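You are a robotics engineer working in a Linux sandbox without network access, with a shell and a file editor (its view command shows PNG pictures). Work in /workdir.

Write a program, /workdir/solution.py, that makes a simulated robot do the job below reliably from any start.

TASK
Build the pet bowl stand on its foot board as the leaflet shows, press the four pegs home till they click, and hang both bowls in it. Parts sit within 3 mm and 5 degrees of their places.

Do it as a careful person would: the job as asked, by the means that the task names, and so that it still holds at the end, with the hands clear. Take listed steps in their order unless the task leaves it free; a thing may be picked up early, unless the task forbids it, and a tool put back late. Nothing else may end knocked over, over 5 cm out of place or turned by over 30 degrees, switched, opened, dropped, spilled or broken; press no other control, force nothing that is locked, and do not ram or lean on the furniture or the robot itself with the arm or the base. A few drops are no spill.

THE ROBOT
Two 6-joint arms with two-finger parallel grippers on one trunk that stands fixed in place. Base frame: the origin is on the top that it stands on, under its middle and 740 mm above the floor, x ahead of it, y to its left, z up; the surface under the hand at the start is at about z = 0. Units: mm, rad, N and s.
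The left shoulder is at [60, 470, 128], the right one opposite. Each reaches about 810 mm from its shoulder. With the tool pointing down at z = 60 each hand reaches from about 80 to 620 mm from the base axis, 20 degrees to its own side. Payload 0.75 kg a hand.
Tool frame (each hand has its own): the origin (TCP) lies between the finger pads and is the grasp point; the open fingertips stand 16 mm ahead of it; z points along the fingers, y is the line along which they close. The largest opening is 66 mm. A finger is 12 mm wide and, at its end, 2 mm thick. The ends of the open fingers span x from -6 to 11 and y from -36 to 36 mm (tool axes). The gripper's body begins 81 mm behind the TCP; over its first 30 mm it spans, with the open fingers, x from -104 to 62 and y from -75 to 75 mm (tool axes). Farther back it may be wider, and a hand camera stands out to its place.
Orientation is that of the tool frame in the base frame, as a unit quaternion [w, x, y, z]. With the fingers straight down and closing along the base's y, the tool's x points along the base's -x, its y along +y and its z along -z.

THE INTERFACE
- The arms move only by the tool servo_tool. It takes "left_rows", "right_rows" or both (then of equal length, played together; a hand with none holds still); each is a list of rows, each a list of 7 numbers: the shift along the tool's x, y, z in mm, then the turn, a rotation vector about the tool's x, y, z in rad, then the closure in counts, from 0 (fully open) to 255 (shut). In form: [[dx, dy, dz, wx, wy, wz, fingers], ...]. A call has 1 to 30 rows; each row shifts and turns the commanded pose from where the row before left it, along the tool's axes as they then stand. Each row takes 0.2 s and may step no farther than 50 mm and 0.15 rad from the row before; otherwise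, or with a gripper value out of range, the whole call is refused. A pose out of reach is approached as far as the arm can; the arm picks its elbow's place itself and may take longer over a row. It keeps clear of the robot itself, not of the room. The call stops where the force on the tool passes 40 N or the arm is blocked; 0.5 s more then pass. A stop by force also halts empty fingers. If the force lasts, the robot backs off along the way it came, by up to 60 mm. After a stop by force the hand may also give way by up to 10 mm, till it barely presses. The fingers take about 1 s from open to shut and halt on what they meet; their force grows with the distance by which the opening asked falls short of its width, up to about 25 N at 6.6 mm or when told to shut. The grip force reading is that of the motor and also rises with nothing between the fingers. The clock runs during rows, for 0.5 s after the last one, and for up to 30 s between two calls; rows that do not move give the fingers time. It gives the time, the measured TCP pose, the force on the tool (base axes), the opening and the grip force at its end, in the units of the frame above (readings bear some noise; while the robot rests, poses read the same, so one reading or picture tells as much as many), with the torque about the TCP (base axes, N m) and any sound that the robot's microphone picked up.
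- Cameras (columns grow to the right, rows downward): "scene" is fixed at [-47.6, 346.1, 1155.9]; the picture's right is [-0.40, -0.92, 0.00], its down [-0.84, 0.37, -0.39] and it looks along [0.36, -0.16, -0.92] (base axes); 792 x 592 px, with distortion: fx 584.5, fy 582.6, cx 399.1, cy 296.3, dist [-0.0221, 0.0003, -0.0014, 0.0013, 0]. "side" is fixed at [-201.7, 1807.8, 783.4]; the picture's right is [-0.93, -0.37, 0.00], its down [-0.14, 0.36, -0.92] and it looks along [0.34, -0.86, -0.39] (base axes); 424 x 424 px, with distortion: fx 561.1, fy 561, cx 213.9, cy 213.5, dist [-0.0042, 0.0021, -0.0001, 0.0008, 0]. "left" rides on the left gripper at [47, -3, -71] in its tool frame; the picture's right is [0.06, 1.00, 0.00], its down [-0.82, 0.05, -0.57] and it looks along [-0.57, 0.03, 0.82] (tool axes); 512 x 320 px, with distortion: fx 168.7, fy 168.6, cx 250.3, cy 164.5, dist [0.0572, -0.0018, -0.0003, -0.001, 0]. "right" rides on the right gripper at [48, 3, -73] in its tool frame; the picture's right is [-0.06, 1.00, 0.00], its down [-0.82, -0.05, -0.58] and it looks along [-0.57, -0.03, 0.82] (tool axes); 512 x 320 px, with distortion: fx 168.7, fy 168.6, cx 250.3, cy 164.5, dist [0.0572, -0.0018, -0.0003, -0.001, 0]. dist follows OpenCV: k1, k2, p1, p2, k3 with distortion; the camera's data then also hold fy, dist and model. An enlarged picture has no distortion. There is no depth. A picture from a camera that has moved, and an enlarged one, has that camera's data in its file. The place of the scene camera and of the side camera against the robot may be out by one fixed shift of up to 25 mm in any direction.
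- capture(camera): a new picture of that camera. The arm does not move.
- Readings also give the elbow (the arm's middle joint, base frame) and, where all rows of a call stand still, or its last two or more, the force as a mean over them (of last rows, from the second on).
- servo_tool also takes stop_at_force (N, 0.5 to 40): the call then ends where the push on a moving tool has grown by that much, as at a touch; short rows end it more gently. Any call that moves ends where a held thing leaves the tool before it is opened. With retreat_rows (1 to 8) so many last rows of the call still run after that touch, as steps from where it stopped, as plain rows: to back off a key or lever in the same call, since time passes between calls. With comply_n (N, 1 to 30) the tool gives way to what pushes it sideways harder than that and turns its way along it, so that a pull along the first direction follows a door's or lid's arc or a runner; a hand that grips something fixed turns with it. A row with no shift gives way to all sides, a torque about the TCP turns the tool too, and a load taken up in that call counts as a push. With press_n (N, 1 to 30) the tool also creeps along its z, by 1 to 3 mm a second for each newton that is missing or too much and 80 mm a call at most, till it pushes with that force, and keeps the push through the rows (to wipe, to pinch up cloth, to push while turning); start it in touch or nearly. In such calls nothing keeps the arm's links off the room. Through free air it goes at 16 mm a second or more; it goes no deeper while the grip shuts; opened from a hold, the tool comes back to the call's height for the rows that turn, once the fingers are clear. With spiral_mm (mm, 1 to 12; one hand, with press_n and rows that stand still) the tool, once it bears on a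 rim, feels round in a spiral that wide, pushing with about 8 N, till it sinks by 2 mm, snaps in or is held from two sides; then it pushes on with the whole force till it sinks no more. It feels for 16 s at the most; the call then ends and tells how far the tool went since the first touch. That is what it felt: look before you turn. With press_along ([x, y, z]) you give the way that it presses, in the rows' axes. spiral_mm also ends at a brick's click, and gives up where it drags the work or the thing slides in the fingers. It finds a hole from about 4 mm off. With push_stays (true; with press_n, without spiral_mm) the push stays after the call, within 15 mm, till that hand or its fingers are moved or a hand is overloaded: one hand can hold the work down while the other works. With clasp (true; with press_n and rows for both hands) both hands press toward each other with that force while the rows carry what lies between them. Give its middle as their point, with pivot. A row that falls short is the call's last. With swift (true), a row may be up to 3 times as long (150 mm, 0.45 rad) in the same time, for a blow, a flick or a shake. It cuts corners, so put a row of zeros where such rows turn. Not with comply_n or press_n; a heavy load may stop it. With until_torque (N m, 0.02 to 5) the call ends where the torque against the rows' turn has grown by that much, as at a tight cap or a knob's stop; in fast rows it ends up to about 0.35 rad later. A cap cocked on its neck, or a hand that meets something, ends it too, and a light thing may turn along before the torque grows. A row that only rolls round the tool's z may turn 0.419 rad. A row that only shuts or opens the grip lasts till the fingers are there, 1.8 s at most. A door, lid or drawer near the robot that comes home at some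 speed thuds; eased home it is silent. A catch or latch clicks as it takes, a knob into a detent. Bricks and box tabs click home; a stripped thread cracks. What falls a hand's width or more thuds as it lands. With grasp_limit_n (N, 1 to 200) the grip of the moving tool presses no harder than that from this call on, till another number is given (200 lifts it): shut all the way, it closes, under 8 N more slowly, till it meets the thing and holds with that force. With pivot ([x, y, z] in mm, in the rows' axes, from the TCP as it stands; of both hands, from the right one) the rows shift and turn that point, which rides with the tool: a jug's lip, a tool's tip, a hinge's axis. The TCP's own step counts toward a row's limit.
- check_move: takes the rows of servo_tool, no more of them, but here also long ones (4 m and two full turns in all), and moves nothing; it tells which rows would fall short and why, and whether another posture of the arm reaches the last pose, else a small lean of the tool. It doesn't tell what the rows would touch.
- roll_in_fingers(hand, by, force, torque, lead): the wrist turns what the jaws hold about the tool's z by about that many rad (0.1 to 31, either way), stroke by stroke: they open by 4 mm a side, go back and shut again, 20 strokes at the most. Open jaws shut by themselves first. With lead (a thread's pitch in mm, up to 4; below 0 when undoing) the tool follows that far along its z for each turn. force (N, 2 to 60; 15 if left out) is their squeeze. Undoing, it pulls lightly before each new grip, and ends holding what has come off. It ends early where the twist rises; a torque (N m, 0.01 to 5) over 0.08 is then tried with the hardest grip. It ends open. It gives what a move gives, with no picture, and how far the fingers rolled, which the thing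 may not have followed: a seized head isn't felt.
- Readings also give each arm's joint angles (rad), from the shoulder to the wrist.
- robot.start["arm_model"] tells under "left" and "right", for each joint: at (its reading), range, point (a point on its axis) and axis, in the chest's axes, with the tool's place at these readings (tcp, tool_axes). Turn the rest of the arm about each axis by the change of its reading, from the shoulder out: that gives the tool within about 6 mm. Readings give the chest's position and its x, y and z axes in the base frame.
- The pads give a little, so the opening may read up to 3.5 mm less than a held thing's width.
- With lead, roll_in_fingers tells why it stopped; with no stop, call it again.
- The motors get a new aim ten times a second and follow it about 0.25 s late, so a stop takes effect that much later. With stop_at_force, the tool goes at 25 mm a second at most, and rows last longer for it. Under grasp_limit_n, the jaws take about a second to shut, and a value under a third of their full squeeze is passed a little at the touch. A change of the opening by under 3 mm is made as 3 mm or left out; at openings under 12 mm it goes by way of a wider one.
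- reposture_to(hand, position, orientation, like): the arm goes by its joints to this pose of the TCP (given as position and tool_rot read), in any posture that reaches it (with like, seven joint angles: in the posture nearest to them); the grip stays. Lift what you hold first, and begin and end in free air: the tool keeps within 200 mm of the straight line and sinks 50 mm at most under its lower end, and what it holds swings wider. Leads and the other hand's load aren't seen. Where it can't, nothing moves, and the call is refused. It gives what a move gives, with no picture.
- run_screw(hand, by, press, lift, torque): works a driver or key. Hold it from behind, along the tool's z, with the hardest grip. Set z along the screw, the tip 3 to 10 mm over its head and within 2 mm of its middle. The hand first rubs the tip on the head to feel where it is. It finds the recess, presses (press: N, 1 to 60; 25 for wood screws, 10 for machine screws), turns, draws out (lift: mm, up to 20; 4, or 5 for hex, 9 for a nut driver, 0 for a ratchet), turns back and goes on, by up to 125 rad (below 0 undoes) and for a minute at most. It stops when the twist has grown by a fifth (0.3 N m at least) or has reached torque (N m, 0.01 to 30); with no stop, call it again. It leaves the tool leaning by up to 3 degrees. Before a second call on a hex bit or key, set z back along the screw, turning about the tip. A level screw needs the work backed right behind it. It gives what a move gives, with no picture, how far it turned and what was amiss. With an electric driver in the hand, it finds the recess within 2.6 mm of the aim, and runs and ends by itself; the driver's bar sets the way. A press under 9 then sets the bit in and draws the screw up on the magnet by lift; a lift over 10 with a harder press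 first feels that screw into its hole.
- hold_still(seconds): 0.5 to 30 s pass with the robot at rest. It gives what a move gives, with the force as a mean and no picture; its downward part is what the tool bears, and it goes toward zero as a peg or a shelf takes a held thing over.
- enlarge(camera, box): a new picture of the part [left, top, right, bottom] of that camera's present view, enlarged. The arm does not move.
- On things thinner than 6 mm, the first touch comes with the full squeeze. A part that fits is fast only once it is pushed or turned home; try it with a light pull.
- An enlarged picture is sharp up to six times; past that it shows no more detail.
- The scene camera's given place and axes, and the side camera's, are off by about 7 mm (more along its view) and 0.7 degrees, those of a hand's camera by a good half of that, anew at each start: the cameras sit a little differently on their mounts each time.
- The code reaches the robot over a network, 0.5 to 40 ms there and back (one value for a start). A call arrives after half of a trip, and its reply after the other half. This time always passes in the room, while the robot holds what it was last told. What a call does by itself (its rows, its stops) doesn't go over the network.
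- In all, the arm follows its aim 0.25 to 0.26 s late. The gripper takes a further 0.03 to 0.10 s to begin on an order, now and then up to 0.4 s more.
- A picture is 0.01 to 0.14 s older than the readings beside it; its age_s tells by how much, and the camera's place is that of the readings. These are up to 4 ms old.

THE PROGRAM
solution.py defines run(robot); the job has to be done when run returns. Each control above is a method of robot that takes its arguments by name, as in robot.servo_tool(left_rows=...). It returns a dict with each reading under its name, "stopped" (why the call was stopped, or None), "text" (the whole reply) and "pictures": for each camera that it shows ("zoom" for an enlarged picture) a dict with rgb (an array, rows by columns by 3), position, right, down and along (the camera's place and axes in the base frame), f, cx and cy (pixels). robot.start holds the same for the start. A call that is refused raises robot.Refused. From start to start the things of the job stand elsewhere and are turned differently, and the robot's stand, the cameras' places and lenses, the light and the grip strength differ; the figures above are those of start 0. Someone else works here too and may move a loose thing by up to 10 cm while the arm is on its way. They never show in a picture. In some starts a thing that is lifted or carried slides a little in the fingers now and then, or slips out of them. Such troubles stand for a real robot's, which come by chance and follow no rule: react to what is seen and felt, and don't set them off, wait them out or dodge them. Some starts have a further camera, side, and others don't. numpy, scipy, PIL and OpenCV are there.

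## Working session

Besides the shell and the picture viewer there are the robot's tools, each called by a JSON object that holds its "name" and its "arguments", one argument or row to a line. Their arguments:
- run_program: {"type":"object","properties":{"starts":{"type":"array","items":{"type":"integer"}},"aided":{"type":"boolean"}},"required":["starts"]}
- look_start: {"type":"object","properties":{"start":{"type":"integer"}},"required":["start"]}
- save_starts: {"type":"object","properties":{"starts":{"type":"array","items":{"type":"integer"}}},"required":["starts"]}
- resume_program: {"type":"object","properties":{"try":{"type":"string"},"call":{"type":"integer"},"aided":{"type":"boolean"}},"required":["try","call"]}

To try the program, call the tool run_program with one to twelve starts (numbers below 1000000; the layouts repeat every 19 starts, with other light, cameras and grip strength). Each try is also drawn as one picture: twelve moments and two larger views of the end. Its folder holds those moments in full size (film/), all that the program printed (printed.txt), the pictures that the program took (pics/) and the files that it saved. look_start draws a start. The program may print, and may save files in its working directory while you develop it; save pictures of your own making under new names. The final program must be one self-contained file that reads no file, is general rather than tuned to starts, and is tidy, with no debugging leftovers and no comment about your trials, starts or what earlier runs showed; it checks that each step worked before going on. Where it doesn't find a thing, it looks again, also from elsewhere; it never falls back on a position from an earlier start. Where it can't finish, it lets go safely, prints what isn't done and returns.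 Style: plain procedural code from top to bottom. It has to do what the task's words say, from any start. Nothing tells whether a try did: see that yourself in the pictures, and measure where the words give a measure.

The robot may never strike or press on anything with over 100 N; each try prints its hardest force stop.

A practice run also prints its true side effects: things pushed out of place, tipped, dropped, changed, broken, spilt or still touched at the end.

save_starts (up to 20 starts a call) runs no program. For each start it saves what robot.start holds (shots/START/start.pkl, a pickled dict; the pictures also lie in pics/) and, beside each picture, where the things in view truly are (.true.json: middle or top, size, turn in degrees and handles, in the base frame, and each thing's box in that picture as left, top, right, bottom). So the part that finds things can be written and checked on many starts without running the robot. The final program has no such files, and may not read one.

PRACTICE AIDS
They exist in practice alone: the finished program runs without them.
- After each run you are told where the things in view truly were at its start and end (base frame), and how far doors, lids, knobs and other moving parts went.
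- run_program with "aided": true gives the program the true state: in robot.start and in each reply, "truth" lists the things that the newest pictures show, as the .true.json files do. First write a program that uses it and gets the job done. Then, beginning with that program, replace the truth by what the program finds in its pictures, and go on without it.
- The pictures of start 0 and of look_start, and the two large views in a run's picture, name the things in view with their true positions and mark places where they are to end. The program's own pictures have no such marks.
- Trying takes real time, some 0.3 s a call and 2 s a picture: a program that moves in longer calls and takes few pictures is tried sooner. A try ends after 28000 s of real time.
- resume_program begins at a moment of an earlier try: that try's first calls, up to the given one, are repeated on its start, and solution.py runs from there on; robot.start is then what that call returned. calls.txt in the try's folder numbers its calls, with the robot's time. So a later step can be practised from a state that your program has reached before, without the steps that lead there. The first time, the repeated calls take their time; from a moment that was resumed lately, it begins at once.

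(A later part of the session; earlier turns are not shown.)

```bash
cd /workdir; cat src/k_skill.py
```

```text
# ---------------------------------------------------------------- taking hold, passing on and letting go

def in_grip(name, shift, turn):
    """A spread given along and about the axes of the tool that holds a part. What is held by a curved edge rolls as easily as it swings."""
    turn = (max(turn[:2]), *turn[1:]) if kind_of(name) in ('top', 'bowl') else turn
    return spread(things[name]['T'], shift, turn, pose(PINCH))


def sight(camera, name, slack):
    """Takes a close picture of a part, to correct where it and the things around it are."""
    view = take_picture(camera, corners_of(name, 20), 4)
    seen = recheck(view, name, slack)
    if seen and camera in SIDE:
        for other in nearby(camera, 3):
            if other != name:
                observe(view, other, least=0.7)
    return seen, view


def close_in(hand, name, grasp, opening):
    """Brings the open fingers round a part, looking on the way; tells what went wrong, if anything."""
    set_fingers(hand, opening)
    trouble = travel(hand, solve(hand, backed(locate(name) @ grasp['T'], STANDOFF), None, 0.05))
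    for distance in (22, 0):
        if trouble:
            return trouble
        seen, view = sight(hand, name, spread(locate(name), (12, 12, 2), (2, 2, 8)))
        if seen is None:
            seen, view = sight('scene', name, spread(locate(name), (12, 12, 1), (1, 1, 8)))
        if seen is False:
            return 'not there'
        if seen and distance and 'twins' in SHAPES[kind_of(name)] and settle_twin(view, name):
            return 'turned otherwise'
        trouble = slide(hand, backed(locate(name) @ grasp['T'], distance + 2), 0.4 if distance else 0.15)
    if not trouble:
        sight(hand, name, doubt(3, 3))
        settle(hand, locate(name) @ grasp['T'], PINCH, (1.5, 1.2, 2.5, 2.5))
    return trouble


def take(hand, name, grasp):
    """Shuts the fingers on a part and lets it ride with the hand; tells if they met it."""
    if abs(grip(hand, 0) - grasp['width'] + 1.5) > 4.5:
        return False
    rehang(name, hand, 0)
    loosen(name, in_grip(name, (1, 4, 1), (4, 2, 4)))
    expect(name, hand, inv(grasp['T']), spread(inv(grasp['T']), (50, 0.4, 50), (0.7, 50, 1.2), pose(PINCH)))
    things[name]['width'] = arms[hand]['width']
    return True


def back_off(hand, distance=STANDOFF):
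    """Draws the open hand back along its fingers."""
    for way in (distance, distance / 2):
        trouble = slide(hand, backed(locate(hand), way), 0.3)
        if trouble != 'out of reach':
            return trouble
    return slide(hand, raised(locate(hand), 30), 0.3)


def still_held(hand):
    """Tells if the fingers still hold their part, and marks it lost if not."""
    name = held(hand)
    if arms[hand]['width'] > min(things[name]['width'] - 4, 0.5 * things[name]['width']):
        return True
    rehang(name, None, 0)
    things[name]['lost'] = True
    return False


def see_load(hand):
    """Looks at how a part sits in the fingers, in which it may have slid and swung."""
    name = held(hand)
    loosen(name, in_grip(name, (1.5, 0.1, 1.5), (0.1, 2, 0.3)))
    return sight(hand, name, in_grip(name, (7, 0.3, 7), (1, 12, 1)))[0]


def pick(step):
    hand, name = step['hand'], step['name']
    withdraw(RESTING, [OTHER[hand]])
    trouble = close_in(hand, name, step['grasp'], step['opening'])
    if trouble == 'not there':
        things[name]['lost'] = True
    if not trouble and not take(hand, name, step['grasp']):
        grip(hand, step['opening'])
        back_off(hand)
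        loosen(name, spread(locate(name), (5, 5, 0.5), (0.5, 0.5, 8)))
        trouble = 'missed'
    if trouble:
        return trouble
    trouble = slide(hand, raised(locate(hand), 50), 0.3)
    if not still_held(hand):
        return 'slipped out'
    see_load(hand)
    return trouble


def pass_on(step):
    giver, taker, name = step['hand'], OTHER[step['hand']], held(step['hand'])
    trouble = travel(giver, solve(giver, step['at'] @ inv(things[name]['T']), None, 0.03))
    if not still_held(giver):
        return 'slipped out'
    see_load(giver)
    opening = min(66, step['grasp']['width'] + 24)
    trouble = trouble or close_in(taker, name, step['grasp'], opening)
    if not trouble and not take(taker, name, step['grasp']):
        grip(taker, opening)
        trouble = 'missed'
    if trouble:
        if gap(locate(taker), locate(name) @ step['grasp']['T'])[0] < 40:
            back_off(taker)
        return trouble
    grip(giver, min(66, arms[giver]['width'] + 24))
    back_off(giver)
    withdraw(RESTING, [giver])
    if not still_held(taker):
        return 'slipped out'
    see_load(taker)
    return None


def let_go(hand, opening, parent):
    """Takes the push off a part, opens the fingers and backs off."""
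    name, q = held(hand), arms[hand]['q']
    play({hand: [q + lag(hand, q, np.zeros(6))] * 2})
    rehang(name, parent, 0)
    grip(hand, opening)
    back_off(hand)
    return name


def put_down(step):
    hand, name = step['hand'], held(step['hand'])
    withdraw(RESTING, [OTHER[hand]])
    tool_at = lambda height: raised(step['at'], height) @ inv(things[name]['T'])
    trouble = travel(hand, solve(hand, tool_at(45), None, 0.03))
    if not still_held(hand):
        return 'slipped out'
    see_load(hand)
    trouble = trouble or slide(hand, tool_at(4), 0.2)
    if trouble:
        return trouble
    settle(hand, tool_at(3), PINCH, (6, 1.5, 2, 10), 3)
    dip(hand, PINCH, locate(name)[2, 3] - step['at'][2, 3] + 1)
    let_go(hand, step['opening'], None)
    loosen(name, spread(locate(name), (2, 2, 2), (3, 3, 4)))
    rest = pose(locate(name)[:3, 3] * [1, 1, 0] + step['at'][2, 3] * EZ, step['at'][:3, :3])
    expect(name, None, rest, spread(rest, (1e3, 1e3, 0.3), (0.5, 0.5, 1e3)))
    if sight(hand, name, spread(rest, (10, 10, 1), (1, 1, 15)))[0] is False:
        things[name]['lost'] = True
    return None


def set_aside(hand):
    """Lays what a hand holds on a free piece of the bench, as flat as it can, however it sits in the fingers."""
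    name, rng, found = held(hand), np.random.default_rng(0), []
    walls = walls_of(room_bodies([name])[1:] + arm_bodies(OTHER[hand]))
    for x, y, *lean in rng.uniform((150, -380, -1.6, -1.6), (520, 600, 1.6, 1.6), (2500, 4)):
        T = facing((x, y, 0), (*lean, -1), rng.normal(size=3))
        bodies = part_bodies(name, T @ things[name]['T']) + hand_bodies(T, 66)
        T = raised(T, 3 - min(apply(U, s['skin'])[:, 2].min() for s, U in bodies))
        q = solve(hand, T)
        if q is not None:
            found.append(((T @ things[name]['T'])[2, 3] / 8 + strain(q), T, q))
    for _, T, q in sorted(found, key=lambda f: f[0]):
        if room_at(hand, q, walls, 66, load_of(hand)) > 25 and not travel(hand, solve(hand, raised(T, 45), q)):
            slide(hand, T, 0.2)
            let_go(hand, min(66, arms[hand]['width'] + 28), None)
            things[name]['lost'] = True
            return


# ---------------------------------------------------------------- fitting a part into its seat

def dip(hand, point, distance):
    """Lowers a point of the tool by the shoulder alone, so that the other joints stay stuck where they are."""
    q = arms[hand]['q']
    start = ik(hand, arms[hand]['aim'], q)
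    aim = start.copy()
    aim[1] = max(start[1] + 0.002, q[1] - distance / jacobian(hand, joints(hand), point)[2, 1] + lag(hand, q, np.ones(6))[1])
    return play({hand: [start + share * (aim - start) for share in (0.5, 0.8, 1, 1)]})


def bear_down(hand, T, point, force, rows=4):
    """Commands the tool to T and so much farther that, held up there, it pushes straight down with this force."""
    q, start = solve(hand, T, joints(hand), 0.0), ik(hand, arms[hand]['aim'], arms[hand]['q'])
    if q is None:
        return 'out of reach'
    J = jacobian(hand, q, point)
    ways = np.sign(np.linalg.solve(J, [0, 0, -1, 0, 0, 0]) * [0, 1, 1, 0, 1, 0])
    aim = q - arms[hand]['offsets'] + lag(hand, q, ways) - force * J[2] / STIFFNESS / 1000
    return play({hand: [start + (aim - start) * min(1.0, (k + 1) / rows) for k in range(rows + 1)]})


def push_of(hand):
    return state['reply'][hand + '_contact_force'][2]


def feet_of(kind):
    """The points of a part that have to find their way down."""
    x, _, z = SHAPES[kind]['half']
    level = {'top': CORNERS, 'bowl': [59 * R[:2, 0] for R in SPINS[::2]]}.get(kind, [(3 - x, 0), (x - 3, 0)] if 'rail' in kind else [(0, 0)])
    return np.c_[level, np.full(len(level), -z)]


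def misfit(name, index):
    """How far each foot of a part is from where it belongs, along the seat's axes."""
    return np.array([apply(inv(seat_pose(index, foot)) @ locate(name), foot) - foot for foot in feet_of(kind_of(name))])


def proud(name, index):
    return misfit(name, index)[:, 2]


def over_seat(name, index, height, aside=(0, 0), foot=None, rise=0.0):
    """The tool pose that holds a part so high above its seat; or one foot of a rail, with the other end higher by rise."""
    lean = np.eye(4) if foot is None else pose(foot, rot(EY * rise / (2 * foot[0]))) @ pose(-foot)
    return seat_pose(index, foot) @ pose((*aside, height)) @ lean @ inv(things[name]['T'])


def watch(hand, name, index, busy):
    """Takes an empty hand to where its camera sees a seat from the side, past the solids of the busy arm; tells if it could."""
    rng, seat, feet, lens = np.random.default_rng(int(state['reply']['t'])), seat_pose(index), feet_of(kind_of(name)), state['lens'][hand]
    walls, blinds = walls_of(room_bodies()), walls_of(room_bodies([name]) + busy)
    points = apply(seat, np.vstack([feet * [share, share, 1] + EZ * (SEATS[index]['depth'] + up) for share in (1, 0.6) for up in (3, 16)]))
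    target, mount, found, best = points.mean(0), things[hand + ' camera']['T'], [], None
    for turn, slope, distance, u, v in rng.uniform((-1.9, 0.3, 200, -1.0, -0.6), (1.9, 0.9, 600, 1.0, 0.2), (1500, 5)):
        back = unit(rot(EZ * turn) @ unit((SHOULDER[hand] - target) * [1, 1, 0]) + EZ * slope)
        eye = facing(target + back * distance, -back, rng.normal(size=3)) @ inv(facing((0, 0, 0), (u, v, 1), EY))
        q = solve(hand, eye @ inv(mount), None, 0.15)
        if q is not None:
            endwise = len(feet) == 2 and (back @ seat[:3, 0]) ** 2
            found.append((distance / 300 + 2 * endwise + 0.3 * u * u + strain(q) + 0.3 * np.abs(q - joints(hand)).max(), q, eye))
    for cost, q, eye in sorted(found, key=lambda f: f[0]):
        if best is None or cost < best[0]:
            own = walls_of(hand_bodies(eye @ inv(mount), arms[hand]['width'])[:8], 3)
            seen = in_picture(lens, project(dict(lens, T=eye), points), 20) & ~screened(np.concatenate([blinds, own]), points, eye[:3, 3])
            cost += 4 * (1 - seen.mean())
            if seen.mean() > 0.4 and (best is None or cost < best[0]) and room_at(hand, q, walls) > 35 and room_at(hand, q, walls_of(busy), enough=70) >= 70:
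                best = cost, q
    return best is not None and not travel(hand, best[1])


def dragged(other, name):
    """Tells if a held rail reaches into another part, which then gives way to it."""
    return things[name]['parent'] in SIDE and 'rail' in kind_of(name) and clearance(part_bodies(name), walls_of(part_bodies(other))) < -1


def see_fit(name, index, cameras):
    """Looks at a part and its seat together, with each camera that faces them.

    Tells if the part was seen, and what share of the looks at the stand found it in its place."""
    mouth = [apply(locate('board'), p) + EZ * (SEATS[index]['depth'] - SHAPES[kind_of(name)]['half'][2]) for _, p in SEATS[index]['mates']]
    points = np.vstack([corners_of(name, 5)] + [np.array(mouth) + 25 * way * e for way in (1, -1) for e in (EX, EY)])
    mates, verdicts = [state['seated'][m] for m, _ in SEATS[index]['mates']], []
    for camera, most in cameras:
        lens, ahead = state['lens'][camera], apply(inv(locate(camera + ' camera')), points)
        if camera in SIDE and (in_picture(lens, pixels(lens, ahead)) & (np.linalg.norm(ahead, axis=1) < 750)).mean() < 0.2:
            continue
        view = take_picture(camera, points, most)
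        for other in dict.fromkeys(['board'] + mates + [name] + nearby(camera, 3) * (most == 1)):
            if other in ('board', name) or not dragged(other, name):
                verdicts.append((other, observe(view, other, least=0.65)))
    stand = [seen for other, seen in verdicts if seen is not None and other in state['seated'].values()]
    return (name, True) in verdicts, np.mean(stand or [1])


def reseat(index):
    """Forgets all about a built-in part but that it is in its seat, with the play that it has there."""
    seat, name = SEATS[index], state['seated'][index]
    if seat['kind'] == 'leg':
        hang(name, 'board', seat['T'].copy(), spread(seat['T'], (0.35, 0.35, 0.15), (0.7, 0.7, 0.8), seat['T'] @ pose(-45 * EZ)))
    elif seat['kind'] == 'top':
        loosen(name, doubt((0.8, 0.8, 0.1), (0.05, 0.05, 0.3)))
    else:
        turn = np.degrees(1 / np.array(SHAPES[seat['kind']]['half']))
        hang(name, 'board', seat['T'].copy(), doubt((1.2, 1.2, 0.2), (0.2 * turn[1], 0.2 * turn[0], min(turn[0], 1.0))))


def shaken(hand, index, shift):
    """Allows for what a touch may have moved."""
    loosen(hand, WOBBLE)
    loosen('board', spread(locate('board'), (shift, shift, 0), (0, 0, shift / 3)))
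    for mate in {m for m, _ in SEATS[index]['mates']} - {0}:
        reseat(mate)


def feel_in(hand, width, force):
    """Presses straight down and feels round for the opening, then takes the push off."""
    row = [0, 0, 0, 0, 0, 0, arms[hand]['closure']]
    note_reply(state['robot'].servo_tool(**{hand + '_rows': [row] * 2}, press_n=force, spiral_mm=width,
                                         press_along=(-locate(hand)[2, :3]).tolist()))
    reset_command(hand)


def line_up(hand, name, index, goal, foot):
    """Holds a foot of a part just above where goal() puts it, so that a dip brings it there; tells if it could."""
    length = SHAPES[kind_of(name)]['half'][0]
    within = (0.6, 1.3, min(1.5, np.degrees(1.5 / length)), min(1.5, np.degrees(1.0 / length)))
    for cameras in ([(OTHER[hand], 6), (hand, 1), ('scene', 6)], [(OTHER[hand], 6), (hand, 4)]):
        see_fit(name, index, cameras)
        q, point = solve(hand, goal(), joints(hand), 0.0), apply(things[name]['T'], foot)
        if q is None:
            return False
        q[1] -= 3.5 / max(120, -jacobian(hand, q, point)[2, 1])
        settle(hand, things[hand + ' base']['T'] @ fk(hand, q) @ things[hand]['T'], point, within)
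    return True


def held_up(hand, name, index):
    """After a move down, tells which feet have been held up, so that they swung in the fingers: all, if the part is out of sight."""
    before = proud(name, index)
    for slip, turn in ((0.7, 4), (3, 10)):
        loosen(name, in_grip(name, (slip, 0.1, slip), (0.1, turn, 0.3)))
        if see_fit(name, index, [(OTHER[hand], 6), (hand, 1)])[0]:
            swing = proud(name, index) - before
            return swing - swing.mean() > 1.5
    return np.ones(len(before), bool)


def feet_out(hand, name, index):
    """After a move down, tells which feet have not gone in, and if one is stuck."""
    stuck = held_up(hand, name, index)
    return proud(name, index) > SEATS[index]['depth'] - np.where(stuck, 6, 2.6), stuck.any()


def lower(hand, name, index, height):
    """Lets a part down in its seat, step by step, till it is at a height or sinks no more; tells which feet are out."""
    stalls, out = 0, np.zeros(len(proud(name, index)), bool)
    while stalls < 3 and not out.any() and proud(name, index).mean() > height + 1.0:
        before = proud(name, index).mean()
        if slide(hand, over_seat(name, index, max(height - 1 - stalls, before - 9)), 0.1, free=False):
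            break
        pushes = push_of(hand) > 12
        out, stuck = feet_out(hand, name, index)
        stalls += (proud(name, index).mean() > before - 1) + 2 * pushes + 3 * stuck
    return out


def insert(hand, name, index):
    """From above its seat, lines a leg or a peg up and lowers it in; tells what went wrong, if anything."""
    kind, depth, height = kind_of(name), SEATS[index]['depth'], LET_GO_ABOVE.get(kind_of(name), 0)
    foot = feet_of(kind)[0]
    for attempt in range(8):
        aside = (rot(EZ * (2.4 * attempt + len(state['mishaps']))) @ EX)[:2] * 0.6 * np.sqrt(max(0, attempt - 1))
        trouble = slide(hand, over_seat(name, index, depth + 6, aside), 0.15, free=not attempt)
        if not still_held(hand):
            return 'slipped out'
        if trouble or not line_up(hand, name, index, lambda: over_seat(name, index, depth, aside), foot):
            return trouble or 'out of reach'
        point = apply(things[name]['T'], foot)
        for _ in range(2):
            if proud(name, index)[0] > depth - 2.8:
                dip(hand, point, proud(name, index)[0] - depth + 4.5)
        if feet_out(hand, name, index)[0].any() and kind == 'leg':
            feel_in(hand, 5, 6)
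            if not still_held(hand):
                return 'slipped out'
            shaken(hand, index, 2)
            see_load(hand)
            see_fit(name, index, [(OTHER[hand], 6), (hand, 1), ('scene', 6)])
        if proud(name, index)[0] < depth - 2.6:
            lower(hand, name, index, height)
            if proud(name, index)[0] < (depth - 9 if kind == 'peg' else 5):
                return None
        shaken(hand, index, 0.5)
    return 'does not go in'


def insert_rail(hand, name, index):
    """Puts a rail into its two slots aslant, one end after the other, each with its shoulder held clear.

    A dip lowers the end farther from the arm's shoulder more, so that end waits higher and goes in last."""
    depth, feet = SEATS[index]['depth'], feet_of(kind_of(name))
    out, misses, tenon = np.ones(2, bool), [0, 0], 5 if kind_of(name) == 'cross rail' else 7
    for _ in range(10):
        levers = np.maximum(120, [-jacobian(hand, joints(hand), apply(things[name]['T'], foot))[2, 1] for foot in feet])
        out |= levers > 1.5 * levers[out].min()
        end = levers.argmin() if out.all() else out.argmax()
        ratio = levers[1 - end] / levers[end]
        rise = 3.5 + 5.5 * ratio if out.all() else -max(9, 4 + 4.8 * ratio)
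        clear = tenon * (0.4 + 0.2 * (misses[end] > 2) if out.all() else 0.24)
        aside = -np.sign(feet[end, 0]) * clear, (0, 0.6, -0.6, 1.4, -1.4, 0, 2.3, -2.3)[misses[end] % 8]
        goal = lambda height=depth: over_seat(name, index, height, aside, feet[end], rise)
        trouble = 'swung in the fingers' if tilt_of(goal()) > 55 else slide(hand, goal(depth + 4), 0.15, free=False)
        if not still_held(hand):
            return 'slipped out'
        if trouble or not line_up(hand, name, index, goal, feet[end]):
            return trouble or 'out of reach'
        for _ in range(2):
            if proud(name, index)[end] > depth - 3.5 and push_of(hand) < 10:
                dip(hand, apply(things[name]['T'], feet[end]), proud(name, index)[end] - depth + 5)
        out = feet_out(hand, name, index)[0]
        misses[end] += out[end]
        if not out.any():
            out = lower(hand, name, index, 2)
            if not out.any():
                return None
        if out[end]:
            shaken(hand, index, 0.3)
            loosen(name, doubt((2.5, 0, 0), 0))
    return 'does not go in'


def lay_on(hand, name, index):
    """Lines the top or a bowl up just above where it is to rest, and lets it down."""
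    height, feet = LET_GO_ABOVE.get(kind_of(name), 0), feet_of(kind_of(name))
    for attempt in range(3):
        trouble = slide(hand, over_seat(name, index, height + 6), 0.15, free=not attempt)
        if not still_held(hand):
            return 'slipped out'
        if trouble or not line_up(hand, name, index, lambda: over_seat(name, index, height + 0.5), feet.mean(0)):
            return trouble or 'out of reach'
        if proud(name, index).min() > height + 1:
            dip(hand, apply(things[name]['T'], feet.mean(0)), proud(name, index).min() - height - 0.3)
        if (np.abs(misfit(name, index)[:, :2]) < 0.7 * LEEWAY[kind_of(name)]).all():
            break
    return None


def pressing_pose(hand, target):
    """The best posture, with its cost, in which a hand's shut fingertips stand on a point; they lean only as far as the reach needs."""
    out, walls, found = unit((target - SHOULDER[hand]) * [1, 1, 0]), walls_of(room_bodies()), []
    for lean, roll in itertools.product((0, 8, 16, 24, 31, 38), range(0, 360, 45)):
        T = facing(target, out * np.tan(np.radians(lean)) - EZ, np.cross(EZ, out)) @ turned(EZ, roll)
        tip = FINGERTIP - EX * np.clip(30 * T[2, 0], -3.5, 3.5)
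        low, high = (solve(hand, raised(T @ pose(-tip), up)) for up in (0, 40))
        if low is not None and high is not None:
            found.append(((lean / 25) ** 2 + strain(high) + 0.1 * np.abs(high - joints(hand)).max(), hand, T @ pose(-tip), tip))
    clear = (f for f in sorted(found, key=lambda f: f[0]) if room_at(hand, solve(hand, raised(f[2], 8)), walls, 0) > 4)
    return next(clear, (np.inf, None, None, None))


def poise(hand, name, index, aimed):
    """Brings the shut fingertips of the better placed hand above a point: that hand, its pose on the point and its tip, or None."""
    _, hand, T, tip = min((pressing_pose(h, aimed) for h in SIDE), key=lambda option: option[0] + 0.4 * (option[1] != hand))
    if hand and room_at(hand, solve(hand, T), walls_of(arm_bodies(OTHER[hand])), 0, enough=70) < 70:
        withdraw(RESTING, [OTHER[hand]])
    if not hand or travel(hand, solve(hand, raised(T, 40))):
        return None
    see_fit(name, index, [(hand, 1)])
    grip(hand, 0)
    return hand, T, tip


def lift_off(hand):
    slide(hand, raised(locate(hand), 45), 0.2, free=False)
    grip(hand, 66)
    return hand


def press(hand, name, index):
    """Presses straight down on the highest foot of a part with shut fingertips, harder each time, till it is home; tells which hand did it."""
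    kind, end = kind_of(name), proud(name, index).argmax()
    x, y, z = feet_of(kind)[end]
    point = np.array((10, -10, -z) if kind == 'leg' else (x - 20 * np.sign(x) * ('rail' in kind), y, -z))
    aimed = apply(locate(name), point)
    ready = poise(hand, name, index, aimed)
    if not ready:
        return hand
    hand, T, tip = ready
    goal = lambda height: pose(apply(locate(name), point) - aimed + EZ * height) @ T
    if not slide(hand, goal(6), 0.15):
        see_fit(name, index, [(hand, 1)])
        settle(hand, goal(3), tip, (1.0, 1.5, 3, 10))
        dip(hand, tip, 4)
        for force in PUSHES[kind]:
            if bear_down(hand, goal(-proud(name, index)[end]), tip, force) or state['clicks']:
                break
    return lift_off(hand)


def centre(hand, name, index):
    """Nudges a bowl from the inside to the middle of its hole, with a look after each nudge; tells which hand did it."""
    rim = apply(seat_pose(index), 20.5 * EZ)
    way = unit((rim - locate(name)[:3, 3]) * [1, 1, 0])
    ready = poise(hand, name, index, rim + 30 * way)
    if not ready:
        return hand
    hand, T, tip = ready
    wall = np.array([rim + (45 + 0.2 * z) * rot(EZ * a) @ way + EZ * z for a in np.arange(-0.4, 0.4, 0.02) for z in range(-13, 1)])
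    fingers = walls_of(hand_bodies(raised(T, -8), 0)[:8])
    out = next(s for s in np.arange(-20, 30, 0.2) if heights(fingers, wall - s * way).max(1).min() < 0)
    goal = lambda reach: pose(reach * way - 8 * EZ) @ T
    if not slide(hand, raised(goal(out), 16)) and not slide(hand, goal(out), 0.15):
        for _ in range(8):
            loosen(name, doubt((0.8, 0.8, 0), 0))
            seen = see_fit(name, index, [(hand, 1), ('scene', 6)])[0]
            short = (seat_pose(index) - locate(name))[:3, 3] @ way
            if short < 0.8 or not seen:
                break
            out += min(short, 1.8)
            settle(hand, goal(out), tip, (0.5, 2.5, 3, 10), 3)
        slide(hand, goal(out - 8), 0.15)
    return lift_off(hand)


def inspect(hand, name, index):
    """With the hand off it, finds how a part has come to rest in its seat; tells if it showed there."""
    half, depth, high = np.array(SHAPES[kind_of(name)]['half'][1::-1]), SEATS[index]['depth'], max(0, proud(name, index).mean())
    shaken(hand, index, 0.7)
    likely = (2, 2, 4) if kind_of(name) == 'bowl' else (1, 0.7 * high, 1 + 0.6 * high)
    for play, height, fall in (likely, (likely[0] + 2, depth / 2, 2 + depth / 3)):
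        if depth:
            hang(name, 'board', inv(locate('board')) @ raised(seat_pose(index), height), 0)
        loosen(name, doubt((play, play, fall), np.minimum(np.degrees(np.r_[fall / half, play / half[1]]), (1.5 * play, 5 * play, 2 * play))))
        seen = see_fit(name, index, [(OTHER[hand], 6), (hand, 1), ('scene', 6)])[0]
        cov = relative(name, 'board')[2]
        if (not seen or np.sqrt(cov[2, 2] + cov[4, 4] * half[1] ** 2) > 0.9) and watch(hand, name, index, arm_bodies(OTHER[hand])):
            seen |= see_fit(name, index, [(hand, 1), (hand, 6)])[0]
        if seen:
            return True
    return False


def astray(name, index):
    """Tells if a part lies beside its seat or on it, has sunk past it or is turned the wrong way."""
    kind, high = kind_of(name), proud(name, index)
    if 'twins' in SHAPES[kind] and any(settle_twin(take_picture(c, corners_of(name, 5), 4), name) for c in ('scene', *SIDE)):
        return True
    off = np.abs(misfit(name, index)[:, :2]).max(0) - 0.2 * high.max()
    return (off > LEEWAY[kind]).any() or high.max() > max(SEATS[index]['depth'] - 3, 4) or high.min() < -4


def make_sure(hand, name, index):
    """Checks a part that has been let go in its seat, and presses it home if it stands proud; tells what is wrong, if anything."""
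    kind = kind_of(name)
    for attempt in range(5):
        if not inspect(hand, name, index):
            things[name]['lost'] = True
            return 'not in its seat'
        if astray(name, index):
            return 'beside its seat'
        if kind in PUSHES and (proud(name, index).max() > 1.5 + (kind == 'bowl') or (kind == 'peg' and not attempt)):
            hand = press(hand, name, index)
            if kind == 'peg' and state['clicks']:
                return None
        elif kind == 'bowl' and attempt < 4 and np.linalg.norm(misfit(name, index).mean(0)[:2]) > 1.8:
            hand = centre(hand, name, index)
        else:
            return None
    return 'does not go home'


def place(step):
    hand, index, name = step['hand'], step['seat'], held(step['hand'])
    kind, depth = kind_of(name), SEATS[index]['depth']
    state['clicks'] = 0
    turn_frame(name, step['turn'])
    withdraw(RESTING, [OTHER[hand]])
    trouble = travel(hand, solve(hand, over_seat(name, index, depth + 30), None, 0.03))
    if not still_held(hand):
        return 'slipped out'
    if trouble:
        return trouble
    see_load(hand)
    low = solve(hand, over_seat(name, index, depth / 2), joints(hand), 0.0)
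    watch(OTHER[hand], name, index, arm_bodies(hand, low) + arm_bodies(hand))
    if see_fit(name, index, [(hand, 1), ('scene', 6), (OTHER[hand], 1)])[1] < 0.3 and step['blame'] not in state['mishaps']:
        return 'the stand is not where it was'
    trouble = (insert_rail if 'rail' in kind else insert if kind in ('leg', 'peg') else lay_on)(hand, name, index)
    if trouble:
        if held(hand):
            slide(hand, raised(locate(hand), depth + 25 - proud(name, index).min()), 0.15, free=False)
            shaken(hand, index, 1)
        return trouble
    let_go(hand, step['opening'], 'board')
    trouble = make_sure(hand, name, index)
    if trouble:
        rehang(name, None, 0)
    else:
        state['seated'][index] = name
        reseat(index)
    return trouble
```

```bash
cd /workdir; cat src/g_belief.py src/l_run.py
```

```text
# ---------------------------------------------------------------- where everything is: one Kalman filter over a tree of frames

state = {}
things = {}
arms = {}
WOBBLE, JITTER = doubt(0.7, 0.2), doubt(0.1, 0.03)


def hang(name, parent, T, cov, **more):
    """Enters a frame afresh, with its pose relative to its parent (None is the room)."""
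    if name not in things:
        n = len(state['cov'])
        state['cov'] = np.pad(state['cov'], (0, 6))
        things[name] = dict(at=slice(n, n + 6), gain=np.eye(6))
    things[name].update(parent=parent, T=T, **more)
    at = things[name]['at']
    state['cov'][at], state['cov'][:, at] = 0, 0
    state['cov'][at, at] = cov


def loosen(name, cov):
    at = things[name]['at']
    state['cov'][at, at] += cov


def locate(name):
    return np.eye(4) if name is None else locate(things[name]['parent']) @ things[name]['T']


def sensitivity(name):
    """How the filter's errors move a frame, in its own axes."""
    if name is None:
        return np.zeros((6, len(state['cov'])))
    thing = things[name]
    J = adjoint(inv(thing['T'])) @ sensitivity(thing['parent'])
    J[:, thing['at']] += thing['gain']
    return J


def relative(name, frame):
    """The pose of one frame in another, its sensitivity and its covariance."""
    T = inv(locate(frame)) @ locate(name)
    H = sensitivity(name) - adjoint(inv(T)) @ sensitivity(frame)
    return T, H, H @ state['cov'] @ H.T


def rehang(name, parent, cov):
    """Lets a frame ride with another parent from now on, keeping what is known of it."""
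    T, H, _ = relative(name, parent)
    P, at = state['cov'], things[name]['at']
    P[at] = H @ P
    P[:, at] = P @ H.T
    things[name].update(parent=parent, T=T)
    loosen(name, cov)


def correct(H, info, pull):
    """The filter's update for a measurement given by its information matrix and vector."""
    P = state['cov']
    K = P @ H.T @ np.linalg.inv(np.eye(6) + info @ H @ P @ H.T)
    P = P - K @ info @ H @ P
    state['cov'], change = (P + P.T) / 2, K @ pull
    for thing in things.values():
        thing['T'] = thing['T'] @ twist(thing['gain'] @ change[thing['at']])
    for hand, arm in arms.items():
        arm['offsets'] = arm['offsets'] + change[things[hand + ' arm']['at']]


def expect(name, frame, T, cov):
    """Tells the filter about where a frame must be in another."""
    now, H, _ = relative(name, frame)
    info = np.linalg.inv(cov)
    correct(H, info, info @ untwist(inv(now) @ T))


def note_joints(hand, q):
    """Takes in a joint reading. What the arm's model misses changes as the arm travels."""
    arm, node, tool = arms[hand], things[hand + ' arm'], things[hand]
    T = fk(hand, q + arm['offsets'])
    far, angle = gap(T, node['T'])
    keep = np.exp(-far / 400 - angle / 80)
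    arm['q'], node['T'] = q, T
    node['gain'] = np.kron(np.eye(2), T[:3, :3].T) @ jacobian(hand, q + arm['offsets'])
    tool['T'] = twist(keep * untwist(tool['T']))
    state['cov'][tool['at']] *= keep
    state['cov'][:, tool['at']] *= keep
    loosen(hand, (1 - keep ** 2) * WOBBLE + min(1.0, far + 3 * angle) * JITTER)


def parts(*kinds):
    return [name for name, thing in things.items() if 'kind' in thing and (not kinds or thing['kind'] in kinds)]


def kind_of(name):
    return things[name]['kind']


def held(hand):
    return next((name for name in parts() if things[name]['parent'] == hand), None)


def joints(hand):
    return arms[hand]['q'] + arms[hand]['offsets']


def part_bodies(name, T=None):
    T = locate(name) if T is None else T
    return [(s, T @ U) for s, U in HULLS[kind_of(name)]]


def arm_bodies(hand, q=None, width=None, load=None):
    """The solids of an arm and of its load, given as (part, pose in the tool's frame)."""
    base = things[hand + ' base']['T']
    upper, fore, _, tool = (base @ T for T in link_frames(hand, joints(hand) if q is None else q))
    tool = tool @ things[hand]['T']
    bodies = [(UPPER_ARM, upper), (FOREARM, fore)] + hand_bodies(tool, arms[hand]['width'] if width is None else width)
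    return (part_bodies(load[0], tool @ load[1]) if load else []) + bodies


def room_bodies(skip=()):
    """Everything but the arms and the parts named."""
    fixed = [(s, things[hand + ' base']['T'] @ pose(SHOULDER[hand]) @ U) for hand in SIDE for s, U in PEDESTAL]
    loose = [body for name in parts() if name not in skip and not things[name]['lost'] for body in part_bodies(name)]
    return [(s, np.eye(4)) for s in [BENCH_TOP, NEXT_BENCH] + MAST] + fixed + state['fixtures'] + loose


# ---------------------------------------------------------------- looking

def take_picture(camera, points=None, most=6.0, least=1.0):
    """A picture, enlarged so far that it just shows the points."""
    robot, lens, frame = state['robot'], state['lens'][camera], camera + ' camera'
    size, zoom = np.array(lens['rgb'].shape[1::-1]), 1.0
    if points is not None:
        uv = project(dict(lens, T=locate(frame)), points).clip(0, size)
        zoom = np.clip((size / (np.ptp(uv, axis=0) + 6)).min(), least, most)
    if zoom > 1.15:
        corner = ((uv.min(0) + uv.max(0) - size / zoom) / 2).clip(0, size - size / zoom)
        picture = robot.enlarge(camera=camera, box=[int(v) for v in np.r_[corner, corner + size / zoom]])['pictures']['zoom']
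    else:
        picture = robot.capture(camera=camera)['pictures'][camera]
    return dict(as_view(picture), T=locate(frame), frame=frame, grey=lens['grey'])


def screens(view, name):
    """The walls that may stand between a picture's camera and a part."""
    walls = [walls_of(room_bodies([name])[1:], -0.3)]
    for hand in SIDE:
        own, bodies = view['frame'] == hand + ' camera', arm_bodies(hand)
        margin = 0.7 if own else 0.7 + 2 * np.sqrt(np.diag(relative(hand, view['frame'])[2])[:3].max())
        walls.append(walls_of(bodies[:-1] if own else bodies, min(margin, 6)))
    walls, reach = np.concatenate(walls), np.linalg.norm(SHAPES[kind_of(name)]['half']) + 25
    h = heights(walls, [view['T'][:3, 3], locate(name)[:3, 3]])
    return walls[~((h[..., 0] > 0) & (h[..., 1] > reach)).any(1) & (h[..., 0].max(1) > 0)]


def observe(view, name, shape=None, least=0.6):
    """Matches a part's edges in a picture and corrects the filter: True or False, None if it hardly shows.

    A picture tells little of a peg's distance, or of how far along a rail the hand that took the picture holds it."""
    view['T'], T = locate(view['frame']), locate(name)
    shape, walls = (shape, None) if shape else (SHAPES[kind_of(name)], screens(view, name))
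    alike = [other for other in parts() if other != name and not things[other]['lost'] and SHAPES[kind_of(other)]['material'] == shape['material']]
    holes = [(hole, locate(top)) for top in parts('top') for hole in PEG_HOLES if shape['material'] == 'peg']
    view['backdrop'] = walls_of(holes + [body for other in alike for body in part_bodies(other)])
    P, N, outline, _, _, scale, _ = edges_in_view(view, shape, T, walls)
    if outline.sum() < 12 or scale[outline].sum() < 25:
        return None
    _, H, cov = relative(name, view['frame'])
    prior = 2 * cov + doubt(0.4, 0.2)
    U, post, share = fit_shape(view, shape, T, prior, walls, np.sqrt(np.mean(unsureness(P, N, prior) ** 2)))
    shift = untwist(inv(T) @ U)
    if share < least or shift @ np.linalg.solve(prior, shift) > 30:
        return False
    info = np.linalg.inv(post) - np.linalg.inv(prior)
    extent, eye = np.square(shape['half']), apply(inv(T), view['T'][:3, 3])
    endwise = 'rail' in name and view['frame'] == f"{things[name]['parent']} camera"
    depth = np.r_[4 * EX if endwise else eye * shape.get('scale', 0), 0, 0, 0]
    soften = np.linalg.inv(np.eye(6) + info @ (doubt(0.15, np.degrees(0.3 / np.sqrt(extent.sum() - extent))) + np.outer(depth, depth)))
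    correct(H, soften @ info, soften @ np.linalg.solve(post, shift))
    return True


def recheck(view, name, slack, shape=None):
    """Observes a part; if it is not where it was thought to be, searches for it within a slack."""
    seen = observe(view, name, shape)
    if seen is False:
        before = state['cov'].copy()
        loosen(name, slack)
        seen = observe(view, name, shape, 0.7)
        if not seen:
            state['cov'] = before
    return seen


def nearby(camera, count=4):
    """The parts that look largest from a camera."""
    view = dict(state['lens'][camera], T=locate(camera + ' camera'))
    seen = {name: apply(inv(view['T']), locate(name)[:3, 3]) for name in parts() if not things[name]['lost']}
    size = {name: max(SHAPES[kind_of(name)]['half']) / np.linalg.norm(p) for name, p in seen.items()
            if p[2] > 30 and in_picture(view, pixels(view, p), -40)}
    return sorted(size, key=size.get, reverse=True)[:count]


def corners_of(name, grow=0.0):
    return apply(locate(name), (np.array(list(np.ndindex(2, 2, 2))) * 2 - 1) * np.add(SHAPES[kind_of(name)]['half'], grow))


# ---------------------------------------------------------------- the job

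STEPS = {'pick': pick, 'pass': pass_on, 'put down': put_down, 'place': place}


def gather_anywhere(view, kinds):
    """Enters missing parts that lie on the bench, on the board or on the top."""
    for level in [0.0] + [locate(name)[2, 3] + SHAPES[name]['half'][2] for name in parts('board', 'top') if not things[name]['lost']]:
        for kind in kinds:
            gather(view, [kind], level * (kind not in ('board', 'holder')))


def look_for(kinds):
    """Searches till no part of these kinds is missing: from above with the arms out of the way, then with the hands' cameras."""
    for posture in (PARKED, RESTING):
        gather_anywhere(survey(posture), kinds)
        if not any(map(missing, kinds)):
            return
    for hand in SIDE:
        tried, middle = [], np.array([330, -250.0 * SIDE[hand], 0])
        for target in [locate(name)[:3, 3] for name in parts('board')] * 3 + [middle + (x, y, 0) for x in (-130, 130) for y in (-170, 170)]:
            q = viewpoint(hand, target, 300, tried) if any(map(missing, kinds)) else None
            if not travel(hand, q):
                tried.append(q)
                view = take_picture(hand, target + np.array(list(itertools.product((-150, 150), (-150, 150), [0]))), 3, 1.2)
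                for name in nearby(hand, 3):
                    observe(view, name, least=0.7)
                gather_anywhere(view, kinds)
        withdraw(RESTING, [hand])


def kind_due():
    return next((seat['kind'] for index, seat in enumerate(SEATS) if index not in state['seated']), None)


def next_step():
    """Plans for the part in hand, else for one that the stand would hem in, else for those whose turn it is."""
    in_hand = [held(hand) for hand in SIDE if held(hand)]
    early = [name for name in loose_parts('long rail', 'end rail', 'cross rail', 'peg', 'bowl')
             if not in_hand and len(state['seated']) == 1 and things[name]['handled'] < 2 and hemmed_in(name)]
    for names in [in_hand] if in_hand else [[name] for name in early] + [loose_parts(kind_due())]:
        for squeeze in (0, 3, 6) if names else ():
            step = plan(names, squeeze)
            if step:
                return step
    return None


def free_hands():
    for hand in SIDE:
        if held(hand):
            set_aside(hand)


def carry_out(step):
    """Does a step. After a mishap, that way is shunned, and what may have moved is looked at again."""
    name = step.get('name') or held(step['hand'])
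    trouble = STEPS[step['do']](step)
    things[name]['handled'] += step['do'] in ('pass', 'put down')
    if trouble and trouble != 'turned otherwise':
        state['mishaps'][step['blame']] = shunned(*step['blame']) + 0.5
    if things[name]['lost']:
        look_for([kind_of(name)])
    elif trouble and step['do'] == 'place':
        survey()


def build():
    """Fills the seats in the leaflet's order, planning each step afresh from what is known."""
    searches = 0
    while kind_due() and sum(state['mishaps'].values()) < 15 and searches < 3:
        step = next_step()
        searches = 0 if step else searches + 1
        if step:
            carry_out(step)
        else:
            free_hands()
            look_for([kind_due()])


def run(robot):
    begin(robot)
    try:
        look_for([kind for kind in SHAPES if kind != 'holder'])
        if not missing('board') and all(calibrate(hand) or calibrate(hand) for hand in SIDE):
            build()
    except robot.Refused as refusal:
        print('The robot refused a call:', refusal)
    free_hands()
    withdraw(RESTING)
    left = [seat['kind'] for index, seat in enumerate(SEATS) if index not in state['seated']]
    print('Not built in: ' + ', '.join(left) if left else 'The stand is built and both bowls hang in it.')
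```

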